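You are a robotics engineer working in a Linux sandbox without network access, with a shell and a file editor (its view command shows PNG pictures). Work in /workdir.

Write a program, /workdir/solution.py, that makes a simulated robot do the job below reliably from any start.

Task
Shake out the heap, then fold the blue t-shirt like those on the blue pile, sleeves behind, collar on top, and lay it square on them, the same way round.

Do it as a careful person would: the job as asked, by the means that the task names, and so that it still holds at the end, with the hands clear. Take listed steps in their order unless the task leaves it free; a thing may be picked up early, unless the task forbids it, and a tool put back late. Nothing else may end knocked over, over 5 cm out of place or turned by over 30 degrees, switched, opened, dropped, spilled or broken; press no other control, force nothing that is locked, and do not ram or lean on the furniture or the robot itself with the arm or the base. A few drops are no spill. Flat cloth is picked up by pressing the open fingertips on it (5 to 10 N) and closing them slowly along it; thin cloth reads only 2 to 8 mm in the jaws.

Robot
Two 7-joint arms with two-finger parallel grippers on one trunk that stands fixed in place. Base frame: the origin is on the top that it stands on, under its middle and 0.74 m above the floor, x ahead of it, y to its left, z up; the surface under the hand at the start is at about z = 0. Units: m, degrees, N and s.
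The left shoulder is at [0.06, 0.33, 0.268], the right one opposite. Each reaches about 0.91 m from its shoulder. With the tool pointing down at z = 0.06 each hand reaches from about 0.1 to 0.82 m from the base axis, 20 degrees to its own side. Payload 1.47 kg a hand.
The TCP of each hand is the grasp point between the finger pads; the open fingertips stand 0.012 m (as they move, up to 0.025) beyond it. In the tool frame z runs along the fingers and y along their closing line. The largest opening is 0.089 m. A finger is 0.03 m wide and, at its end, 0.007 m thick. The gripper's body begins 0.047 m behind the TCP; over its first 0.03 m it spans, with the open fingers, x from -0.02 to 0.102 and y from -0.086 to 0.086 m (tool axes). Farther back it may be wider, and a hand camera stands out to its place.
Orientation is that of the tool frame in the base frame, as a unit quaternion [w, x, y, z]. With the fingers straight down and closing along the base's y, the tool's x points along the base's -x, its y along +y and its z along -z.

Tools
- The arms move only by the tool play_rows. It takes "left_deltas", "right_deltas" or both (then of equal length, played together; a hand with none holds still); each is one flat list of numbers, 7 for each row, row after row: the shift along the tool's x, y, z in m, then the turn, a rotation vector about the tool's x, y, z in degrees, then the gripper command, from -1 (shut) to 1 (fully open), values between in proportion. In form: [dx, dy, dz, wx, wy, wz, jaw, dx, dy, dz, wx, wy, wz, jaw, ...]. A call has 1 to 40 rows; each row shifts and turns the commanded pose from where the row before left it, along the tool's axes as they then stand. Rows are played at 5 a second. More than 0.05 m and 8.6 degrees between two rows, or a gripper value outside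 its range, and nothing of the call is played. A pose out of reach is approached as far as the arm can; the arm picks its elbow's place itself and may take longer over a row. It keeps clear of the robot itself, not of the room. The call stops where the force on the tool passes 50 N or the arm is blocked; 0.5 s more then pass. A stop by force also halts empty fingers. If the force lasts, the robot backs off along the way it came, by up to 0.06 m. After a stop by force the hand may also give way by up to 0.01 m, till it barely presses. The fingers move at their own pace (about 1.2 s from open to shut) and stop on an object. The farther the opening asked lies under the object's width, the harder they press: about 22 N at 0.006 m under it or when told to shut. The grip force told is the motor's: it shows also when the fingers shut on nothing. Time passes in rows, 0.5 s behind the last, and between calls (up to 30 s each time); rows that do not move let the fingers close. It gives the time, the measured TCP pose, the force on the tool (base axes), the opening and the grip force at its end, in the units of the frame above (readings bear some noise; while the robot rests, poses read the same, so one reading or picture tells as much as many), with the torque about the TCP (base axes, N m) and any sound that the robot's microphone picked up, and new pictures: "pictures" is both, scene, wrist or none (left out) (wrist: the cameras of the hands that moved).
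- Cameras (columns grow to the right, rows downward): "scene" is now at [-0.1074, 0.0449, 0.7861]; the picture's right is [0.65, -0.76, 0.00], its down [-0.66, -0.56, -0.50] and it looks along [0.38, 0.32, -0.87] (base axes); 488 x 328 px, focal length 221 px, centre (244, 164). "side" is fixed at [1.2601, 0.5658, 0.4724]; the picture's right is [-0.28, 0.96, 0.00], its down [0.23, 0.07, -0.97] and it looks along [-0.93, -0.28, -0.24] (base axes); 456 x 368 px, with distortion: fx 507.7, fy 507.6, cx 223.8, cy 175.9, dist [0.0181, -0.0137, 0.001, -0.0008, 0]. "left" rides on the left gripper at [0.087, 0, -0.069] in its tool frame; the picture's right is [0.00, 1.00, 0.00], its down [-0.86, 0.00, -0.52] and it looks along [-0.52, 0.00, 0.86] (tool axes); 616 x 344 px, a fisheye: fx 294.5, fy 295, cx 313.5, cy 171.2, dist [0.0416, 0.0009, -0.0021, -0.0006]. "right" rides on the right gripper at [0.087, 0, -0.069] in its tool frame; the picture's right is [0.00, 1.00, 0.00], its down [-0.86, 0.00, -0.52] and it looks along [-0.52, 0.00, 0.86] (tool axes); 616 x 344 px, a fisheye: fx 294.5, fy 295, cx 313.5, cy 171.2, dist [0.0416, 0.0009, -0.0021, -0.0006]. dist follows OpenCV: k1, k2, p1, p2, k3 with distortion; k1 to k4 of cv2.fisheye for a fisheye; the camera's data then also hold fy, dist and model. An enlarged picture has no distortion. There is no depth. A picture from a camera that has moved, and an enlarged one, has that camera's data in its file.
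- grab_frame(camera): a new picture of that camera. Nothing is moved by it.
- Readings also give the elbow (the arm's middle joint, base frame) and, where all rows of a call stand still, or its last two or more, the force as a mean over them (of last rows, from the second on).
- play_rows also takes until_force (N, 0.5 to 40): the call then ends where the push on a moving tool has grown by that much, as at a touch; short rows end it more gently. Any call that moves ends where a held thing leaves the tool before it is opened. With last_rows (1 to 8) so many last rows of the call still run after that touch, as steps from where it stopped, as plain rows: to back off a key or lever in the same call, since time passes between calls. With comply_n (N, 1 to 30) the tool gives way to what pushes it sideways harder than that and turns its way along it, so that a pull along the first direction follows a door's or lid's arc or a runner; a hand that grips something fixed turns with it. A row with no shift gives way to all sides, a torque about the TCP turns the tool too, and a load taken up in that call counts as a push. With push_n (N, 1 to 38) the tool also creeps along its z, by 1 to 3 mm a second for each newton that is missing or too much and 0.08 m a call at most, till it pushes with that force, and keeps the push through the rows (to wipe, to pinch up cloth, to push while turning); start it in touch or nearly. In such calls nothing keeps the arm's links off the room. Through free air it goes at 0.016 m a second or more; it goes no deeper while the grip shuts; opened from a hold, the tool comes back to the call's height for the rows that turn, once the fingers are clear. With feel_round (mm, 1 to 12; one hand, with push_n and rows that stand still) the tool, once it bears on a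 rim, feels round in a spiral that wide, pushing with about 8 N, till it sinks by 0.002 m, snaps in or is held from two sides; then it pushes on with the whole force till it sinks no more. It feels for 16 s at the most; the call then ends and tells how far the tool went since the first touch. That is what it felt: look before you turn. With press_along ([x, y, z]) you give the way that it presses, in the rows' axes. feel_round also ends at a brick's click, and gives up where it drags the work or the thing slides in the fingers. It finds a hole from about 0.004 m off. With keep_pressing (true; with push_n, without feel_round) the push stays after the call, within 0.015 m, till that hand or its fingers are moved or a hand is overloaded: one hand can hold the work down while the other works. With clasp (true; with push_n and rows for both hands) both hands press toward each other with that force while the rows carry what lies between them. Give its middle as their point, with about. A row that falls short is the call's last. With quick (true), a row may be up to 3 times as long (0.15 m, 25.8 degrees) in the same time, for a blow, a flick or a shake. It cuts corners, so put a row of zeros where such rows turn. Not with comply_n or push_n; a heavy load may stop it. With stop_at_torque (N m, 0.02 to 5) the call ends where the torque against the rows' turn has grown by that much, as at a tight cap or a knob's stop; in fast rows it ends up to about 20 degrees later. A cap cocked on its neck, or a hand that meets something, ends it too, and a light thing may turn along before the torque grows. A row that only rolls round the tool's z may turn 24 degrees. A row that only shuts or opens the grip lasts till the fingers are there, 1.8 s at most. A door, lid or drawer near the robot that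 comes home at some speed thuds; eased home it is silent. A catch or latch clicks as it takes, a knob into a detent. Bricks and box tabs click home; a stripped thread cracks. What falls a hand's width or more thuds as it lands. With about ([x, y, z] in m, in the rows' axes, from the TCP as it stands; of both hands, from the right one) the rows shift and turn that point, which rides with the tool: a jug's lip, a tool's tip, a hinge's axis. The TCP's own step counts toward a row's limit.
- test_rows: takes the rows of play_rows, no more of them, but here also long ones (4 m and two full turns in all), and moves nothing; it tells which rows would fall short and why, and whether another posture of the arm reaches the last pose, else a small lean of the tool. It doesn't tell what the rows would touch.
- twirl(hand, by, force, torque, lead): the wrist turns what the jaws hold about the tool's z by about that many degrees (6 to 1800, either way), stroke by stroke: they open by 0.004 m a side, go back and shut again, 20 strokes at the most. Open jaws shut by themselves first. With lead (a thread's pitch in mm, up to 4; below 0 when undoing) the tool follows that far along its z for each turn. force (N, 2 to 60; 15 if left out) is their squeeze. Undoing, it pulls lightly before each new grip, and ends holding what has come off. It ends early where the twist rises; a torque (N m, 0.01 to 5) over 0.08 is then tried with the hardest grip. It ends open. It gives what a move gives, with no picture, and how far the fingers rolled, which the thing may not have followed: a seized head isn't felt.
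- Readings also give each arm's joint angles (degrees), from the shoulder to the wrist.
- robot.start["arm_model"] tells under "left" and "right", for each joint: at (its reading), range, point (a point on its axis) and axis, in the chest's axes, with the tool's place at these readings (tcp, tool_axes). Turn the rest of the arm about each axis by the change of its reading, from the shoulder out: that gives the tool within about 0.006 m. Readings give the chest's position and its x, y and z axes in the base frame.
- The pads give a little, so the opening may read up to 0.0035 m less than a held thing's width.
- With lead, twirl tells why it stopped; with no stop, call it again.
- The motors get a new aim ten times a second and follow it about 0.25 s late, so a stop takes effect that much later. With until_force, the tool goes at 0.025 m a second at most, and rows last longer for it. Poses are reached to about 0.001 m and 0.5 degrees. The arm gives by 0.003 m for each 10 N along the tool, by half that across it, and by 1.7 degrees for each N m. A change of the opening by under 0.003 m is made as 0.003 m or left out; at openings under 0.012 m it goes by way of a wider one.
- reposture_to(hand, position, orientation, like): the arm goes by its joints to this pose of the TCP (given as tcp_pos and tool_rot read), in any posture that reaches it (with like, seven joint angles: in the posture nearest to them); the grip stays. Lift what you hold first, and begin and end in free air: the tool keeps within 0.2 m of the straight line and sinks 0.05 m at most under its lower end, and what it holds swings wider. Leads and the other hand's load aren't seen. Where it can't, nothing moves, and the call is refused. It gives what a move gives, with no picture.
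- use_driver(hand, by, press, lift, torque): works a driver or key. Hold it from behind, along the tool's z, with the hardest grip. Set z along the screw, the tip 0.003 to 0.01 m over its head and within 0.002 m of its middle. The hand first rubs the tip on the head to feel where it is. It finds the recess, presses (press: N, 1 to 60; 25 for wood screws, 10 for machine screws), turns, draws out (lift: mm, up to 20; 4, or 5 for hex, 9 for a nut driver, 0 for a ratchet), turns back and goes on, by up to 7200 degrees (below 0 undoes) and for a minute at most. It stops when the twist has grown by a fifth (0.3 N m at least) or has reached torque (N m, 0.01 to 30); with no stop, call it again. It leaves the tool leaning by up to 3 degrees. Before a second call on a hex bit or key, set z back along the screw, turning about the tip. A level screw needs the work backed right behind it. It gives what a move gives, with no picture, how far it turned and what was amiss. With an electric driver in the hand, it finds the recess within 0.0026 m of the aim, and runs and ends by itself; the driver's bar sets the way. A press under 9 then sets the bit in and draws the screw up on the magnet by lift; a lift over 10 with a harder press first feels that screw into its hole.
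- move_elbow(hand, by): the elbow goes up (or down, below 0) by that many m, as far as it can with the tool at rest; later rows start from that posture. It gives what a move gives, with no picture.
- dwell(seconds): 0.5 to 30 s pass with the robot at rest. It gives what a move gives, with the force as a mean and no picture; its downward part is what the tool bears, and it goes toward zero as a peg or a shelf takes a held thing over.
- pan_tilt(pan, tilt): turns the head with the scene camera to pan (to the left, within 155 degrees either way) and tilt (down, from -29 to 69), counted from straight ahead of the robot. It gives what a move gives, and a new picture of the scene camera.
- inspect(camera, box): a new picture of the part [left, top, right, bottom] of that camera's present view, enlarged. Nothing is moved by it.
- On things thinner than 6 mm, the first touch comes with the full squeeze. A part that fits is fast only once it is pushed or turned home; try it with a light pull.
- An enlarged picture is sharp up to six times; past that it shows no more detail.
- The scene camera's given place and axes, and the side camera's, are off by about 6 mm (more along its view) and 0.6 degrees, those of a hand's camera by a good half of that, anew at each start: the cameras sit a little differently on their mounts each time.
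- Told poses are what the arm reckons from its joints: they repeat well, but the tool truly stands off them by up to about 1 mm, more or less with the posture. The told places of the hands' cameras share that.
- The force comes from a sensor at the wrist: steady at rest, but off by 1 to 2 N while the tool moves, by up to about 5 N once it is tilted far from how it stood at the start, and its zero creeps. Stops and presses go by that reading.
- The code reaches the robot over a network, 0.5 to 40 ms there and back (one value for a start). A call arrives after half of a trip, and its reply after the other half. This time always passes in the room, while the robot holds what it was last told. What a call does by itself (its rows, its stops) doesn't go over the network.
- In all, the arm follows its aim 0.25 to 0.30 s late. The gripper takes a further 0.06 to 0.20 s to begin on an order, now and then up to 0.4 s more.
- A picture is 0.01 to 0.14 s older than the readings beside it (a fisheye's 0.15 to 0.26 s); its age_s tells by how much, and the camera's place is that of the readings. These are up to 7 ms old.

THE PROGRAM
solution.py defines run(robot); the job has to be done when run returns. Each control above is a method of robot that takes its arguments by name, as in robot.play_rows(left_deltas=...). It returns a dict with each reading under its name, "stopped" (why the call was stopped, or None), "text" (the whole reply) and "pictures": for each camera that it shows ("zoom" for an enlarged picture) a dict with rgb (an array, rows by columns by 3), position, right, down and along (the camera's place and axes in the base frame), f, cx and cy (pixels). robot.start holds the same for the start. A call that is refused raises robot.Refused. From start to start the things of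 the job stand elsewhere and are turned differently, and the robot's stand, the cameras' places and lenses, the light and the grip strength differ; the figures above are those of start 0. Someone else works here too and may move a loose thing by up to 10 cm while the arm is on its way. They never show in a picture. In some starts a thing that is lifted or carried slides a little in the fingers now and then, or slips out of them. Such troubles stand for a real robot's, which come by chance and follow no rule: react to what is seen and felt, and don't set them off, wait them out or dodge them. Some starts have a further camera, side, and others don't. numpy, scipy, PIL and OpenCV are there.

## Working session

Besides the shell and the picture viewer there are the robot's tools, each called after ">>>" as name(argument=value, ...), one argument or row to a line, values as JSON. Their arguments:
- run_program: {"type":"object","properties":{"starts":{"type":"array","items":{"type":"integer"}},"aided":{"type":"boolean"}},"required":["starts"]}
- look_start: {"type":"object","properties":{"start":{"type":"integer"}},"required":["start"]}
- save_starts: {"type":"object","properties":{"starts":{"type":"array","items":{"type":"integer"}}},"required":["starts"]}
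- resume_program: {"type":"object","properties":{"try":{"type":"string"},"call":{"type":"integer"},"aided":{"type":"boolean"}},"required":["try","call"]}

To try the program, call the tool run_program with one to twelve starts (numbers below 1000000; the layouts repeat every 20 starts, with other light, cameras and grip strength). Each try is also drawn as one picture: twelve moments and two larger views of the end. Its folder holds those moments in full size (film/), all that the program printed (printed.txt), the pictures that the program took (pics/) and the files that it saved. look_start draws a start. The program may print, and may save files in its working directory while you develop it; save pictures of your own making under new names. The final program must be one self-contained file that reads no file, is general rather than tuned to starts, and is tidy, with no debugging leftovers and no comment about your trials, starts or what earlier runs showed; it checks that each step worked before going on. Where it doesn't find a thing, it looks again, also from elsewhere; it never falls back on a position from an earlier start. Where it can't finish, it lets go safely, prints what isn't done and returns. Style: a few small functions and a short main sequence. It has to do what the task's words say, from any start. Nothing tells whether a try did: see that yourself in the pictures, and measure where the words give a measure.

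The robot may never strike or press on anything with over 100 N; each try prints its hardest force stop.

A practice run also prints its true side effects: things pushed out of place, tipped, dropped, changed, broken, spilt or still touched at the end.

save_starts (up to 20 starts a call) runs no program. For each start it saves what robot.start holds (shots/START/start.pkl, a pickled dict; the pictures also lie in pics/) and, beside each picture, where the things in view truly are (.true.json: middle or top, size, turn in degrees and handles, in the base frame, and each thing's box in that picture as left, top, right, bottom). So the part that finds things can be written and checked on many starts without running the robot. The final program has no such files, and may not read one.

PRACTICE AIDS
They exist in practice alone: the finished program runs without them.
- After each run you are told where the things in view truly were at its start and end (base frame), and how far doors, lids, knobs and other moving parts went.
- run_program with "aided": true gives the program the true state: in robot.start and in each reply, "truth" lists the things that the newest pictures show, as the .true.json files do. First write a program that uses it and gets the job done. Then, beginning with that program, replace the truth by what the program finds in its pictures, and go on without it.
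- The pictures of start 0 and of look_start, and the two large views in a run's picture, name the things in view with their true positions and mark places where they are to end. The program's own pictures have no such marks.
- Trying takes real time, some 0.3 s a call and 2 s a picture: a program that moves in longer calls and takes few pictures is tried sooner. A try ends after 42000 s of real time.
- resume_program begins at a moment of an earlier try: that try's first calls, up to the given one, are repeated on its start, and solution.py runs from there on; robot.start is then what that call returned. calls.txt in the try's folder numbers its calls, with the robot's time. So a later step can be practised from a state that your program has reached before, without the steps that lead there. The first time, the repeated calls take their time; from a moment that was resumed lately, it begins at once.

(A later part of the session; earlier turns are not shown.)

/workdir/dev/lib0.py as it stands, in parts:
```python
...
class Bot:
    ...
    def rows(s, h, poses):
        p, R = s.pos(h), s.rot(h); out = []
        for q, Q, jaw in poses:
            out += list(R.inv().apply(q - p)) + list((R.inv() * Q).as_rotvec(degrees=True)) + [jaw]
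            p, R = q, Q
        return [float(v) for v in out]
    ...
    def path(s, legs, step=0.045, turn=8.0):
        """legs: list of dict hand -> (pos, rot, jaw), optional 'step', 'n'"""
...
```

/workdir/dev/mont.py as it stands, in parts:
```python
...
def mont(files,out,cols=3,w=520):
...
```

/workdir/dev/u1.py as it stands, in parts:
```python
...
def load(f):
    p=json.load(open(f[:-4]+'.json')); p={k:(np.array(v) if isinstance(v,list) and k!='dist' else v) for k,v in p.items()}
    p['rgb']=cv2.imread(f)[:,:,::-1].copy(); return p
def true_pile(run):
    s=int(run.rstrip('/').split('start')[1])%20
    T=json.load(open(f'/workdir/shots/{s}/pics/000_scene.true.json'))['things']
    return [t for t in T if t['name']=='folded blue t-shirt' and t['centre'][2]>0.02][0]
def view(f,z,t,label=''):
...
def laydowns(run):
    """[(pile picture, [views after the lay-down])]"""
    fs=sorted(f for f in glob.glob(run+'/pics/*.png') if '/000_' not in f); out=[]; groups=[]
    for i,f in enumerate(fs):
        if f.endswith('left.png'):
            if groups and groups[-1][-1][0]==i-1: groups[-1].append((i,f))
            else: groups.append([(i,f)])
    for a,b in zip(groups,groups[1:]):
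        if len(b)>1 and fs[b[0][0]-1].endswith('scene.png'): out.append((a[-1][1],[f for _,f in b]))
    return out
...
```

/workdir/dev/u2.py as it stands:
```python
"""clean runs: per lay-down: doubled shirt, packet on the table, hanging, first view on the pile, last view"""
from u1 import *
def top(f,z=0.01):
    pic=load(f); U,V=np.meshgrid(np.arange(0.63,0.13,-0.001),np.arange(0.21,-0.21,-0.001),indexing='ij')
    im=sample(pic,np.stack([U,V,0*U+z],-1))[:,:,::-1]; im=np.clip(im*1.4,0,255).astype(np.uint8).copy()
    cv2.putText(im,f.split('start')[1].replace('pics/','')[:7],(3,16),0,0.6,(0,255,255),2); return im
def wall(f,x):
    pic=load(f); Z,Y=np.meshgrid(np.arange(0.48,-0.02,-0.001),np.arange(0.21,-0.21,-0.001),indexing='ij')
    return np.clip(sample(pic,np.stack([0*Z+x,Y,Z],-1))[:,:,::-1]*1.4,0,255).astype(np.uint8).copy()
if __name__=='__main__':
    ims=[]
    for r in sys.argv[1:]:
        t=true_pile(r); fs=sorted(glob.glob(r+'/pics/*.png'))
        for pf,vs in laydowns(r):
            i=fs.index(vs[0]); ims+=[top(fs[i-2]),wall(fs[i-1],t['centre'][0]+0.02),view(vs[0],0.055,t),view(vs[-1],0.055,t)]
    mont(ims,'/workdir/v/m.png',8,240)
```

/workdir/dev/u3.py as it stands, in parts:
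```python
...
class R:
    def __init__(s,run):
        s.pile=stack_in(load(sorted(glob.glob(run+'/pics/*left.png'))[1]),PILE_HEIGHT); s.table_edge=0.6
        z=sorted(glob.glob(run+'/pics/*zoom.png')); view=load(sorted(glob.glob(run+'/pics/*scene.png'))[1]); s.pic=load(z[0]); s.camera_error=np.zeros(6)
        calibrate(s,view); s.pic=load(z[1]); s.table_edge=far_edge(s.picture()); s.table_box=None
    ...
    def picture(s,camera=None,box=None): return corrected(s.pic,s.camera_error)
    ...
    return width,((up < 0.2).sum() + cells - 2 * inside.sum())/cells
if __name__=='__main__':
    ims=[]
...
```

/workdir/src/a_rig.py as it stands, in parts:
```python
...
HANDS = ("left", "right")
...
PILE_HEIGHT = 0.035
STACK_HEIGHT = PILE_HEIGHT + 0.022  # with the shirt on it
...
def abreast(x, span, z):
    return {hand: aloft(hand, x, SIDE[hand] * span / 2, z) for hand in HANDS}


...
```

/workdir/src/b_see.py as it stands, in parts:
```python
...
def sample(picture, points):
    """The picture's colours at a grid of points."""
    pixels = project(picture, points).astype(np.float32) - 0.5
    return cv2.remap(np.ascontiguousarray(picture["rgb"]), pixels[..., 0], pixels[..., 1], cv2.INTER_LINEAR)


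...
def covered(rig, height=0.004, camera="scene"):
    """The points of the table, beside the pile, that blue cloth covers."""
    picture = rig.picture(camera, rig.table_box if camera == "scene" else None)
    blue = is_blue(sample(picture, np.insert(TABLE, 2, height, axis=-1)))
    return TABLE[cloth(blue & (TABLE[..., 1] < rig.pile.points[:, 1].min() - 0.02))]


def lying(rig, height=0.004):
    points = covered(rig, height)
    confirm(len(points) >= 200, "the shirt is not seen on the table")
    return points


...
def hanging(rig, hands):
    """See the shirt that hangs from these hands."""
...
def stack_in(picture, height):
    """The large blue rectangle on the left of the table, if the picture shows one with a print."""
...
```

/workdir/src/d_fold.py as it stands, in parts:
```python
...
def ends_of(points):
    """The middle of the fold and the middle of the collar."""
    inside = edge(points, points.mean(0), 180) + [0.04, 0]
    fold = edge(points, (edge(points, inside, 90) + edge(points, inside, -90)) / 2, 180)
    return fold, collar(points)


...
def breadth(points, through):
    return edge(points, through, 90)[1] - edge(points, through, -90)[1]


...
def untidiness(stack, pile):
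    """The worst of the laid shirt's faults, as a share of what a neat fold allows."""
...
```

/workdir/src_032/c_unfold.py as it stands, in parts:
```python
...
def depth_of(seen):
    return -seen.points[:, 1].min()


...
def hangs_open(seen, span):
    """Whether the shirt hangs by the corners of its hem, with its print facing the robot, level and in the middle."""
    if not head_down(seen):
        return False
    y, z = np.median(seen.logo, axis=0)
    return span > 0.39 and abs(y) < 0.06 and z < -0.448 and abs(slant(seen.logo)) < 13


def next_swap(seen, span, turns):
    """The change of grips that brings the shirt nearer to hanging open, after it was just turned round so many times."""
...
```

View /workdir/v/m.png

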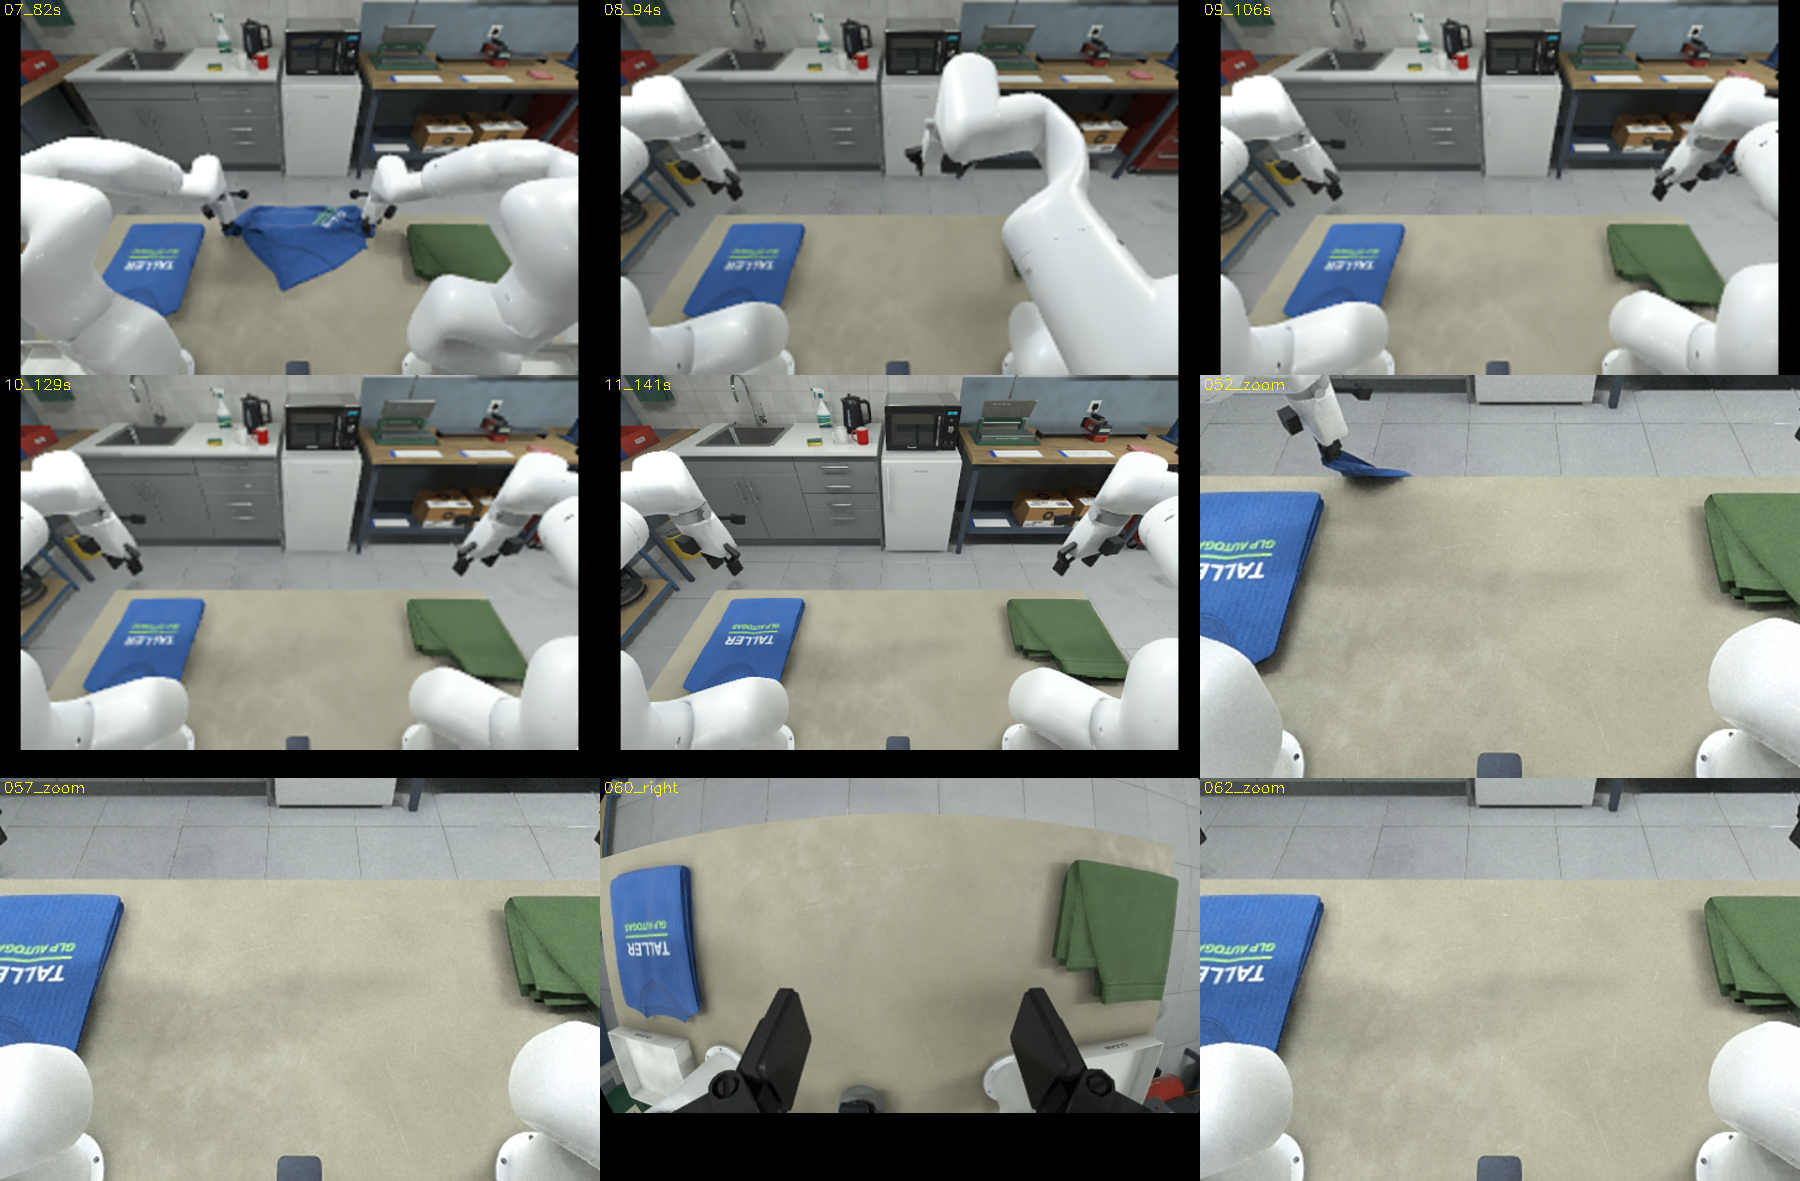

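```bash
cd /workdir; cat > dev/u8.py <<'E'
"""pictures right after swap_to_lowest's lay-down"""
from u3 import *
ims=[]; rows=[]
for run in sys.argv[1:]:
    r=R(run); fs=sorted(f for f in glob.glob(run+'/pics/*.png') if '/000_' not in f)
    for i,f in enumerate(fs[:-1]):
        if not(f.endswith('scene.png') and fs[i+1].endswith('zoom.png')) or i<4: continue
        r.g=abreast(0.42,0.4,0.76); r.pic=load(f)
        try: seen=hanging(r,HANDS)
        except Miss: continue
        P=seen.points
        if np.ptp(P[:,0])<0.3: continue
        gap=int(os.path.basename(fs[i+1])[:3])-int(os.path.basename(f)[:3])
        if gap<5 or hangs_open(seen,0.41) or next_swap(seen,0.6,0) is not swap_to_lowest: continue
        r.pic=load(fs[i+1]); Q=covered(r); rows.append((depth_of(seen),Q[:,0].min(),(Q[:,0]>0.59).sum(),len(Q)))
        im=r.pic['rgb'][30:250,60:430,::-1].copy(); cv2.putText(im,run[-3:]+'/'+os.path.basename(fs[i+1])[:3]+' d%.2f tip%.2f'%rows[-1][:2],(3,210),0,0.7,(0,0,255),2); ims.append((rows[-1][0],im))
ims.sort(key=lambda a:a[0]); mont([a[1] for a in ims],'v/m.png',7,275); rows=np.array(rows)
for lo,hi in(0,0.48),(0.48,1):
    m=(rows[:,0]>lo)&(rows[:,0]<hi); print(m.sum(),np.percentile(rows[m,1],[0,10,50,90]))
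E
python dev/u8.py runs/03[12]_*
```

```text
30 [0.244  0.2638 0.277  0.3206]
18 [0.106  0.1568 0.29   0.3112]
```

View /workdir/v/m.png

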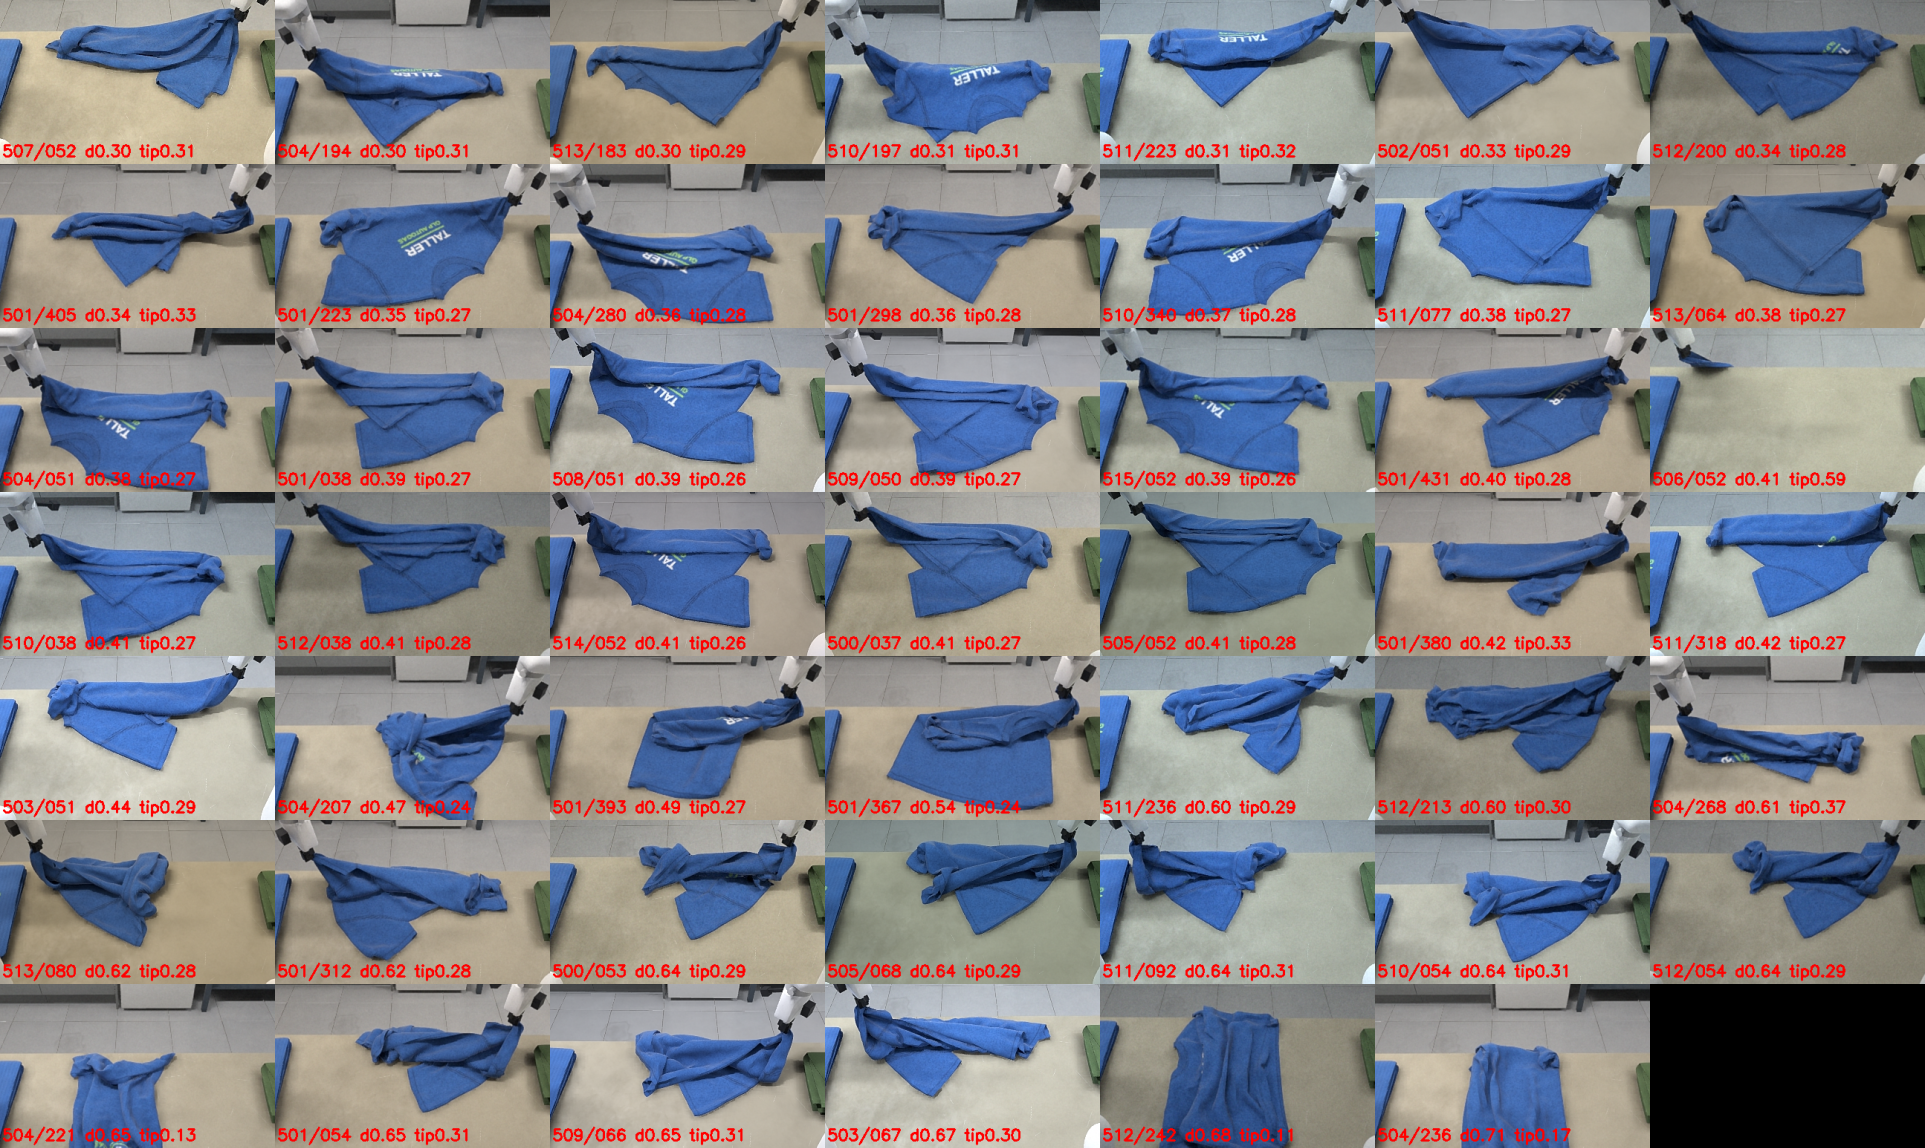

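```bash
cd /workdir; cat > dev/u9.py <<'E'
"""each folding attempt: doubled, after the right side, after the left side, hanging, on the pile"""
from u3 import *
from u2 import wall
def top(r,f,z=0.006):
    r.pic=load(f); U,V=np.meshgrid(np.arange(0.63,0.13,-0.001),np.arange(0.3,-0.3,-0.001),indexing='ij')
    im=sample(r.picture(),np.stack([U,V,0*U+z],-1))[:,:,::-1]; im=np.clip(im*1.35,0,255).astype(np.uint8).copy()
    cv2.putText(im,f.split('start')[1].replace('pics/','')[:7],(3,30),0,1.0,(0,0,255),2); return im
def attempts(run):
    r=R(run); fs=sorted(f for f in glob.glob(run+'/pics/*.png') if '/000_' not in f); n=[int(os.path.basename(f)[:3]) for f in fs]; i=3
    while i<len(fs)-4:
        if fs[i].endswith('zoom.png') and fs[i+1].endswith('zoom.png') and n[i+1]==n[i]+1:
            j=i
            while j<len(fs) and not fs[j].endswith('scene.png'): j+=1
            pair=[k for k in range(i+2,j-1) if n[k+1]==n[k]+1 and fs[k].endswith('zoom.png')]; left=[k for k in range(i,j) if fs[k].endswith('left.png')]
            k=j+1
            while k<len(fs) and fs[k].endswith('left.png'): k+=1
            yield r,fs[i],fs[pair[0]] if pair else None,fs[left[0]+1] if left else None,fs[k-1] if k>j+1 else None,fs[left[0]] if left else None
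            i=j
        i+=1
if __name__=='__main__':
    ims=[]; blank=np.zeros((500,600,3),np.uint8)
    for run in sys.argv[1:]:
        for r,a,b,c,d,p in attempts(run):
            end=blank.copy()
            if d: end[:,90:510]=view(d,0.05,true_pile(run),'%.2f'%untidiness(stack_in(load(d),STACK_HEIGHT),stack_in(load(p),PILE_HEIGHT)))
            ims+=[top(r,f) if f else blank for f in(a,b,c)]+[end]
    mont(ims,'v/m.png',8,245)
E
python dev/u9.py runs/032_*
```

```text
(no output)
```

View /workdir/v/m.png

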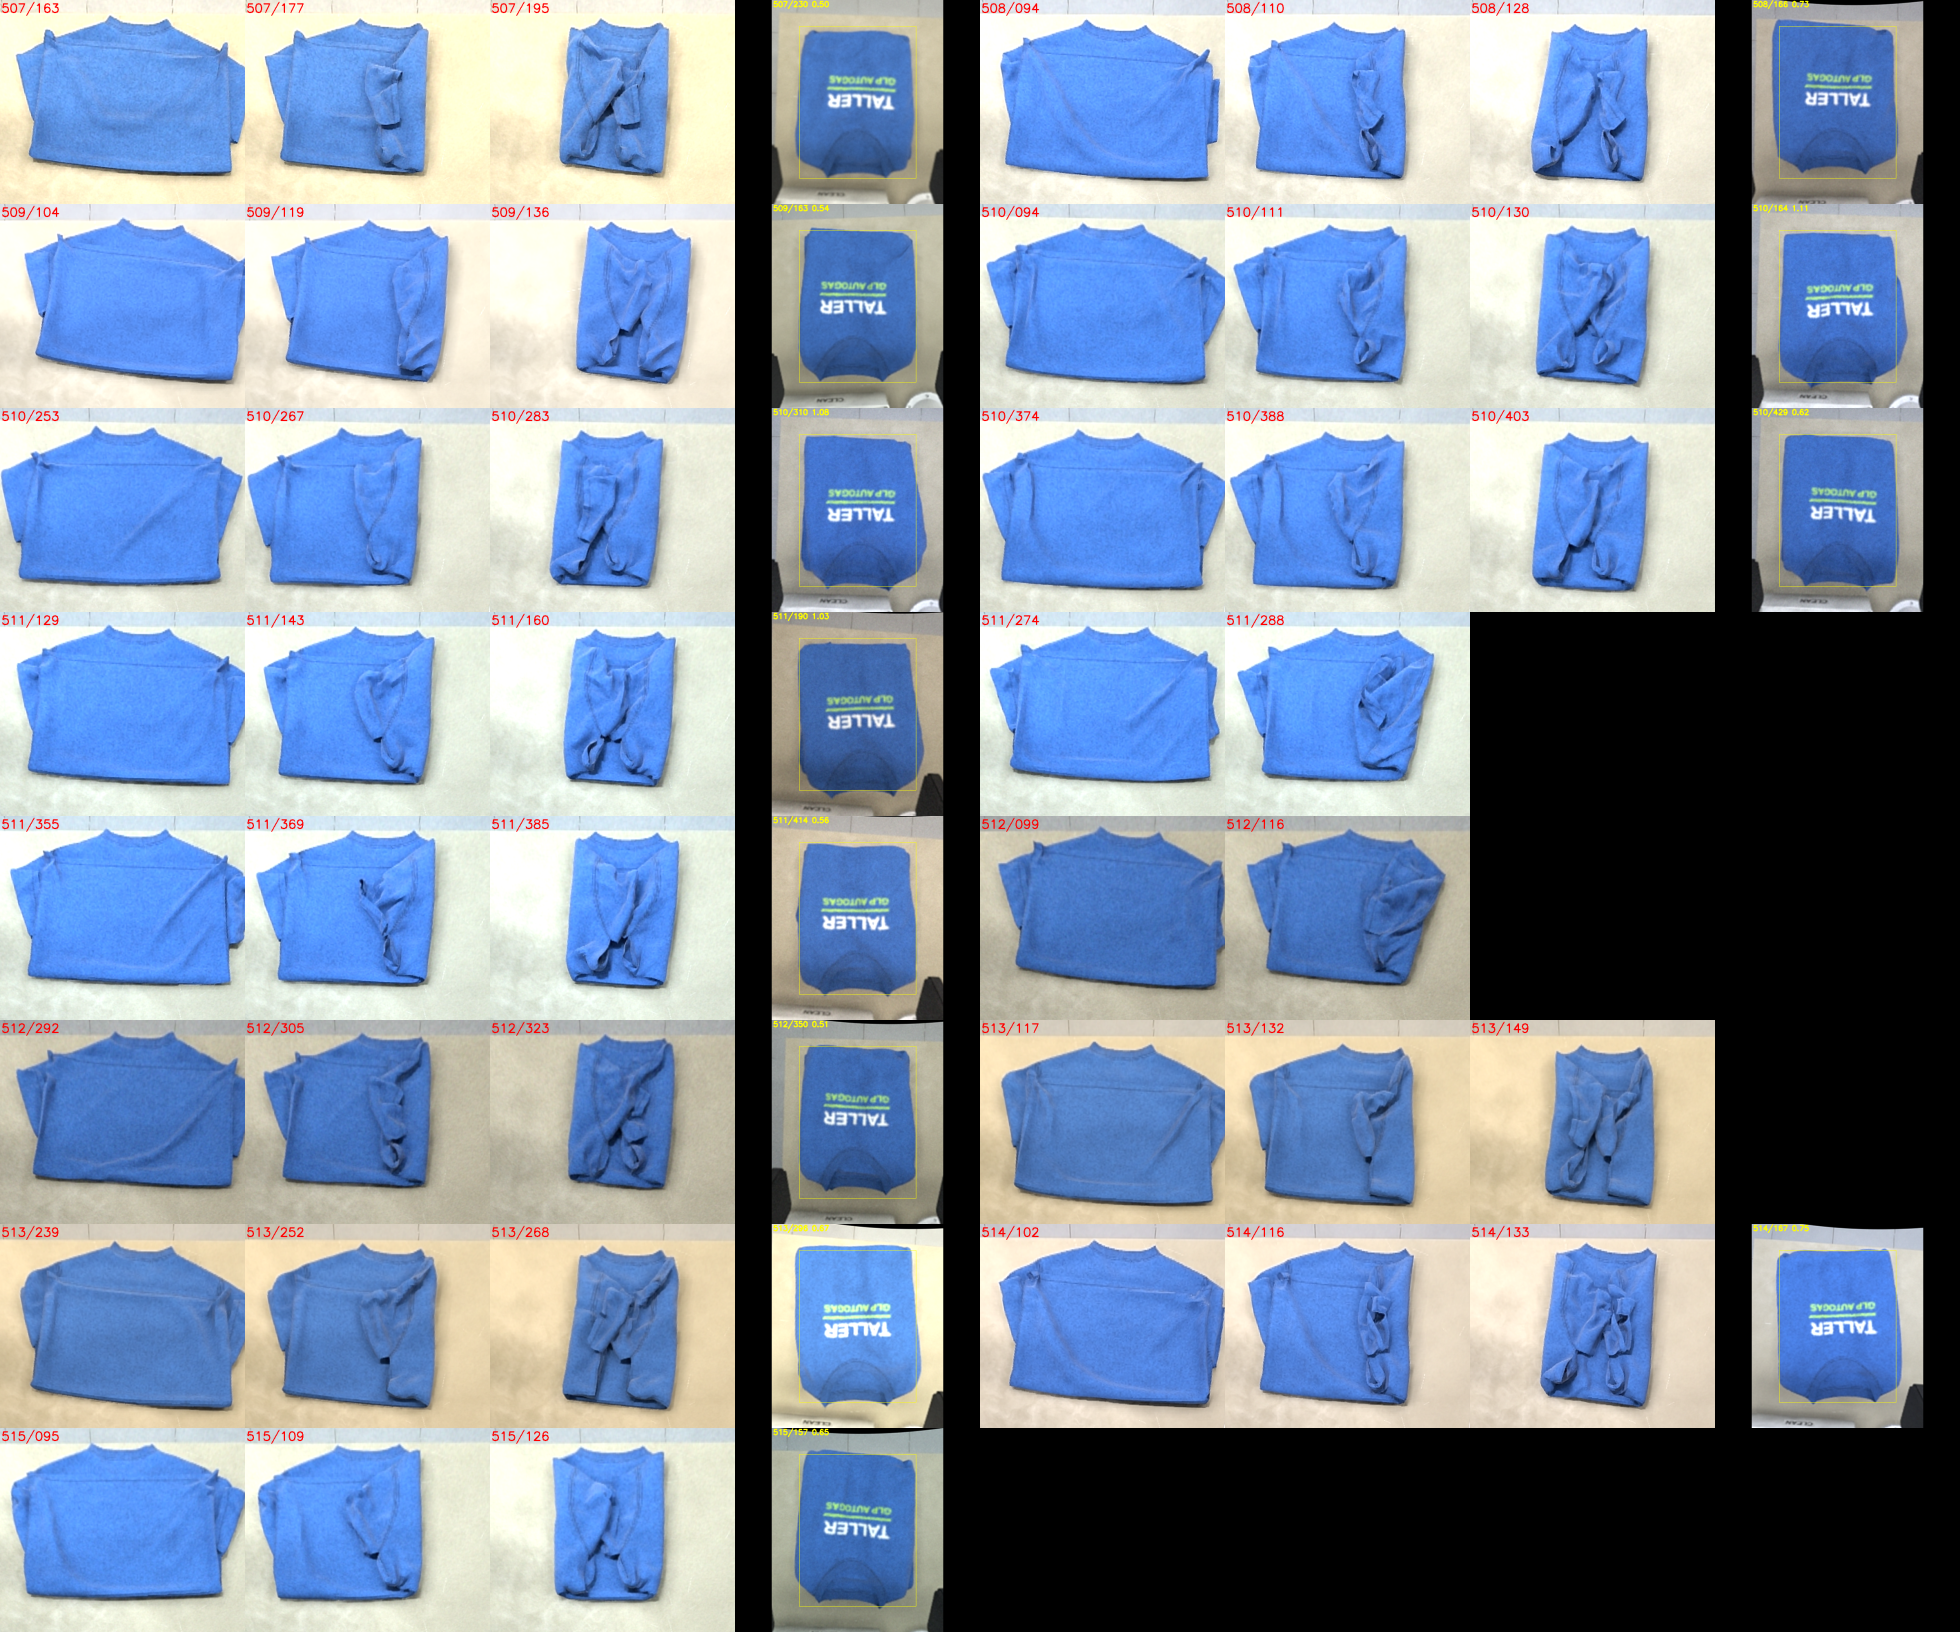

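```bash
cd /workdir; python dev/u6.py runs/032_* | cut -c1-200; python - <<'E'
import sys; sys.path.insert(0,'dev')
from u9 import *
ims=[]
def big(r,f):
    r.pic=load(f); U,V=np.meshgrid(np.arange(0.63,0.15,-0.001),np.arange(0.05,-0.35,-0.001),indexing='ij')
    im=sample(r.picture(),np.stack([U,V,0*U+0.005],-1))[:,:,::-1]; g=im[...,1].astype(float); m=np.median(g[200:300,50:150]); im=np.clip((im-0.45*m)*(190/m),0,255).astype(np.uint8).copy()
    cv2.putText(im,f.split('start')[1].replace('pics/','')[:7],(3,30),0,0.8,(0,0,255),2); return im
for run,n in(('032_start511',274),('032_start512',99),('031_start501',129),('032_start511',355)):
    run='runs/'+run; r=R(run); fs=[f for f in sorted(glob.glob(run+'/pics/*zoom.png')) if int(os.path.basename(f)[:3])>n][:3]; ims+=[big(r,f) for f in fs]
mont(ims,'v/a.png',6,320)
r=R('runs/032_start513'); r.pic=load('runs/032_start513/pics/149_zoom.png'); P=lying(r,0.01); fold,top=ends_of(P); print([breadth(P,fold+p*(top-fold)) for p in(0.15,0.5,0.75)],r.pile.width)
E
python dev/u2.py runs/032_start51[014] runs/032_start50[79]
```

```text
032/507 L 357 W 250 246 240 yaw -7.1 skew -0.3 body  4.0 | hang 363 logo   0    0 | first  -2  -4 last   4 -11 turn -1.0 | fold  -4 L   3 R  -0 st  7 | off 47 pyaw  1.8 px 363 0.50
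032/508 L 366 W 272 260 236 yaw -6.5 skew -3.2 body -0.8 | hang 392 logo  -2 -140 | first   1  -6 last   1  -6 turn -0.0 | fold  12 L  10 R   8 st 10 | off 47 pyaw  0.8 px 389 0.73
032/509 L 367 W 250 260 250 yaw -4.7 skew  2.7 body  2.7 | hang 401 logo  13 -153 | first  -6  14 last  -5  13 turn  0.0 | fold   6 L  -2 R   1 st  5 | off 47 pyaw -2.8 px 370 0.54
032/510 L 371 W 258 254 254 yaw -4.8 skew  0.0 body  1.4 | hang 385 logo   2 -155 | first  -7  -9 last  -4 -11 turn  3.0 | fold  -0 L  -3 R  26 st 10 | off 47 pyaw  2.0 px 353 1.11
032/510 L 371 W 246 248 242 yaw -3.9 skew -2.0 body -2.5 | hang 401 logo -16 -153 | first  -8  -7 last  -7  -8 turn -0.1 | fold   2 L  -9 R  25 st 12 | off 47 pyaw  2.0 px 354 1.08
032/510 L 373 W 256 260 252 yaw -5.5 skew -2.5 body -1.1 | hang 407 logo -16 -167 | first  -4  -5 last  -5  -9 turn -4.0 | fold   4 L -11 R   7 st  5 | off 47 pyaw  2.1 px 354 0.62
032/511 L 366 W 244 254 244 yaw -3.9 skew  1.3 body  1.6 | hang 408 logo   0 -152 | first -15 -10 last -14 -12 turn  1.7 | fold  -4 L  -3 R  21 st 15 | off 47 pyaw  3.3 px 366 1.03
032/511 L 368 W 246 256 252 yaw -3.2 skew  0.0 body -0.9 | hang 370 logo  -4 -146 | first -13   4 last  -8   3 turn  0.4 | fold   2 L  -0 R   4 st  7 | off 47 pyaw  3.4 px 367 0.56
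032/512 L 357 W 238 240 232 yaw -6.3 skew -0.9 body  1.3 | hang 359 logo  16 -139 | first   2   7 last   7   6 turn -1.6 | fold   9 L  -0 R   2 st  8 | off 47 pyaw  2.7 px 379 0.51
032/513 L 374 W 264 248 238 yaw -5.2 skew  1.2 body  1.6 | hang 364 logo  -2 -172 | first  -9  -1 last -11  -3 turn  1.3 | fold  10 L  -0 R  11 st 10 | off 47 pyaw  5.5 px 379 0.67
032/514 L 372 W 260 254 240 yaw -8.4 skew -1.4 body  2.9 | hang 386 logo -28 -170 | first  -8 -17 last  -4 -18 turn  1.7 | fold   7 L   2 R  17 st  7 | off 47 pyaw  3.9 px 380 0.75
032/515 L 369 W 256 262 262 yaw -1.5 skew -0.2 body  0.6 | hang 387 logo   8 -147 | first   5  13 last   2  11 turn -4.9 | fold  16 L   8 R  -4 st  7 | off 47 pyaw  0.5 px 386 0.65
[np.float64(0.258), np.float64(0.24), np.float64(0.22799999999999998)] 0.2853676629175764
```

View /workdir/v/a.png

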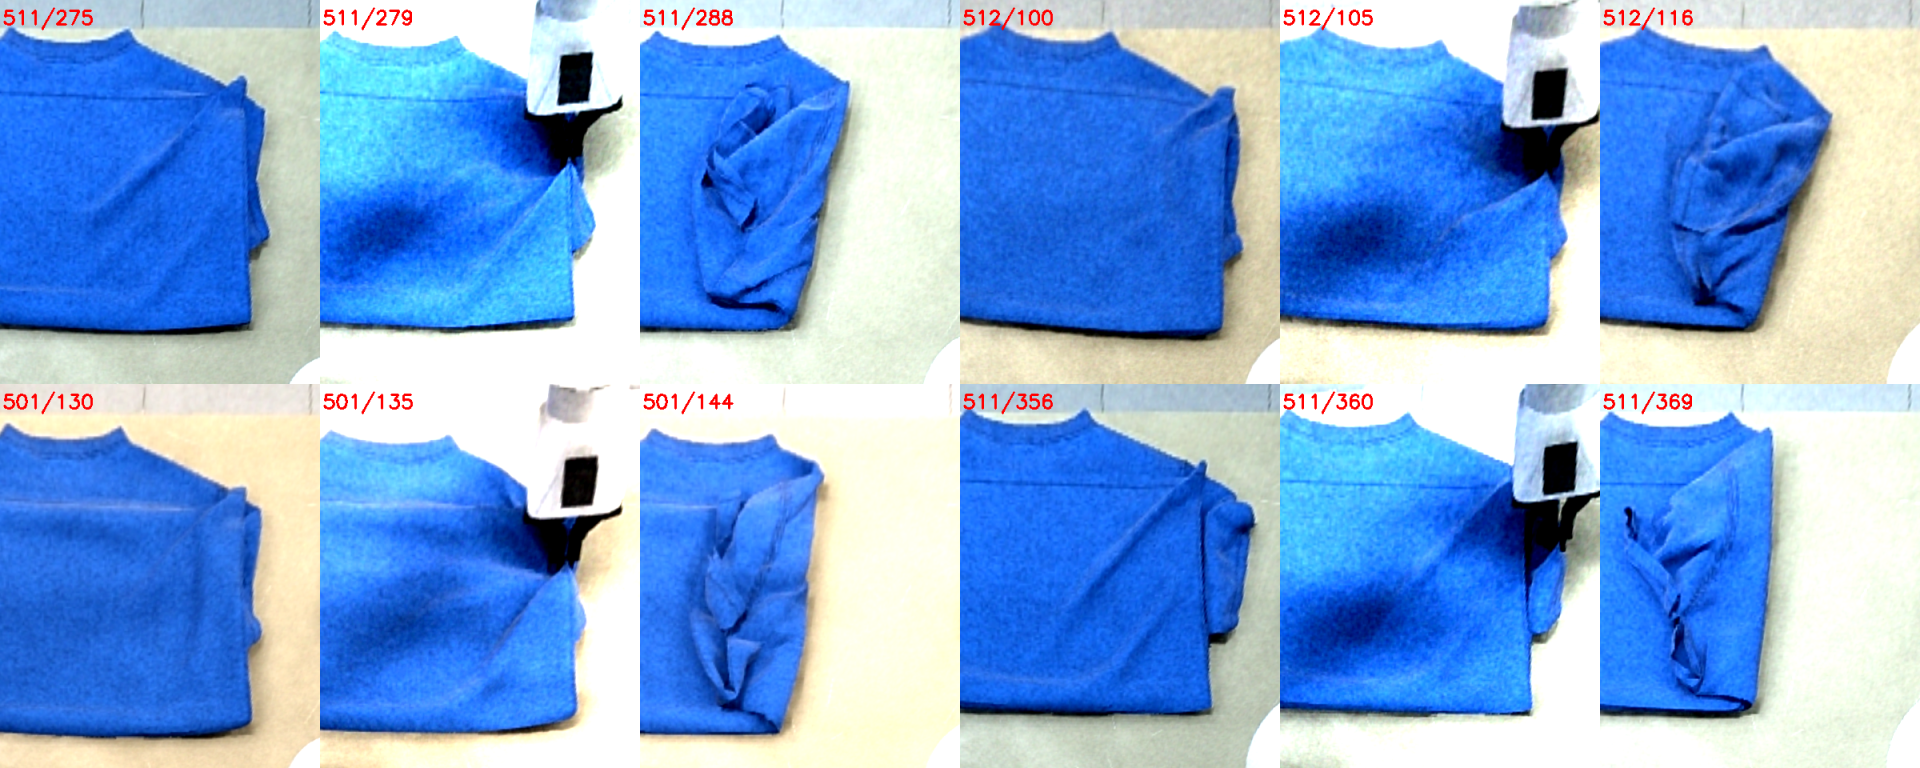

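View /workdir/v/m.png

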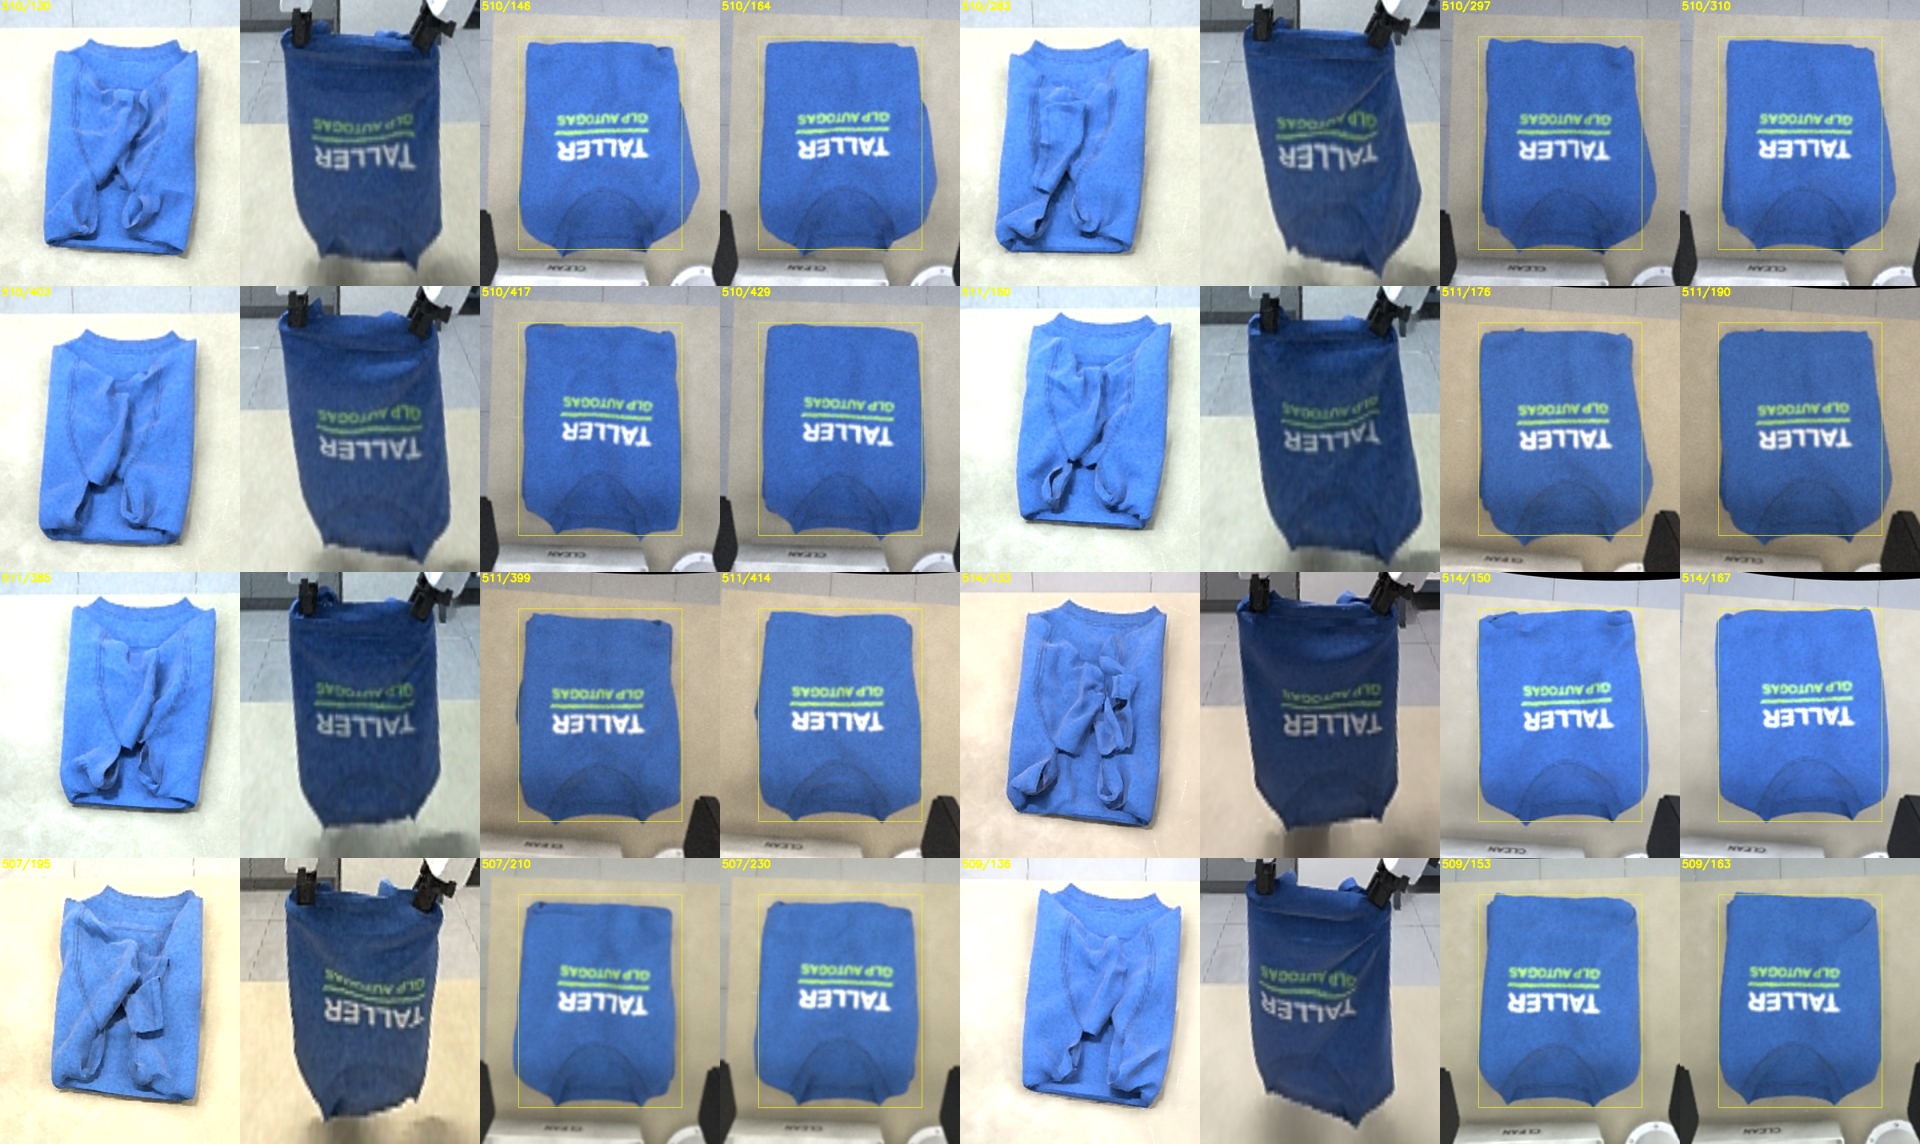

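```bash
cd /workdir; ls; cat src/build.sh; wc -l src/*.py solution.py; cat dev/ed.py
```

```text
dev
pics
runs
shots
solution.py
src
src_019
src_020
src_022
src_023
src_024
src_025
src_026
src_027
src_028
src_029
src_030
src_031
src_032
start0
v
#!/bin/bash
# build.sh [final | experiment file]
cd /workdir/src
if [ "$1" = final ]; then cat a_rig.py b_see.py c_unfold.py d_fold.py > ../solution.py
else cat a_rig.py b_see.py c_unfold.py d_fold.py x_scan.py ${1:-y_var.py} z_dbg.py > ../solution.py; fi
  277 src/a_rig.py
  226 src/b_see.py
  225 src/c_unfold.py
  254 src/d_fold.py
   13 src/e_end.py
   14 src/t_cal.py
    9 src/x_scan.py
   26 src/y_var.py
   56 src/z_dbg.py
  982 solution.py
 2082 total
def sub(f,a,b):
    s=open(f).read(); assert s.count(a)==1,(f,a,s.count(a)); open(f,'w').write(s.replace(a,b))
def between(f,a,b,new):
    s=open(f).read(); i=s.index(a); j=s.index(b,i); open(f,'w').write(s[:i]+new+s[j:])
A,B,C,D=('/workdir/src/%s.py'%n for n in('a_rig','b_see','c_unfold','d_fold'))
```

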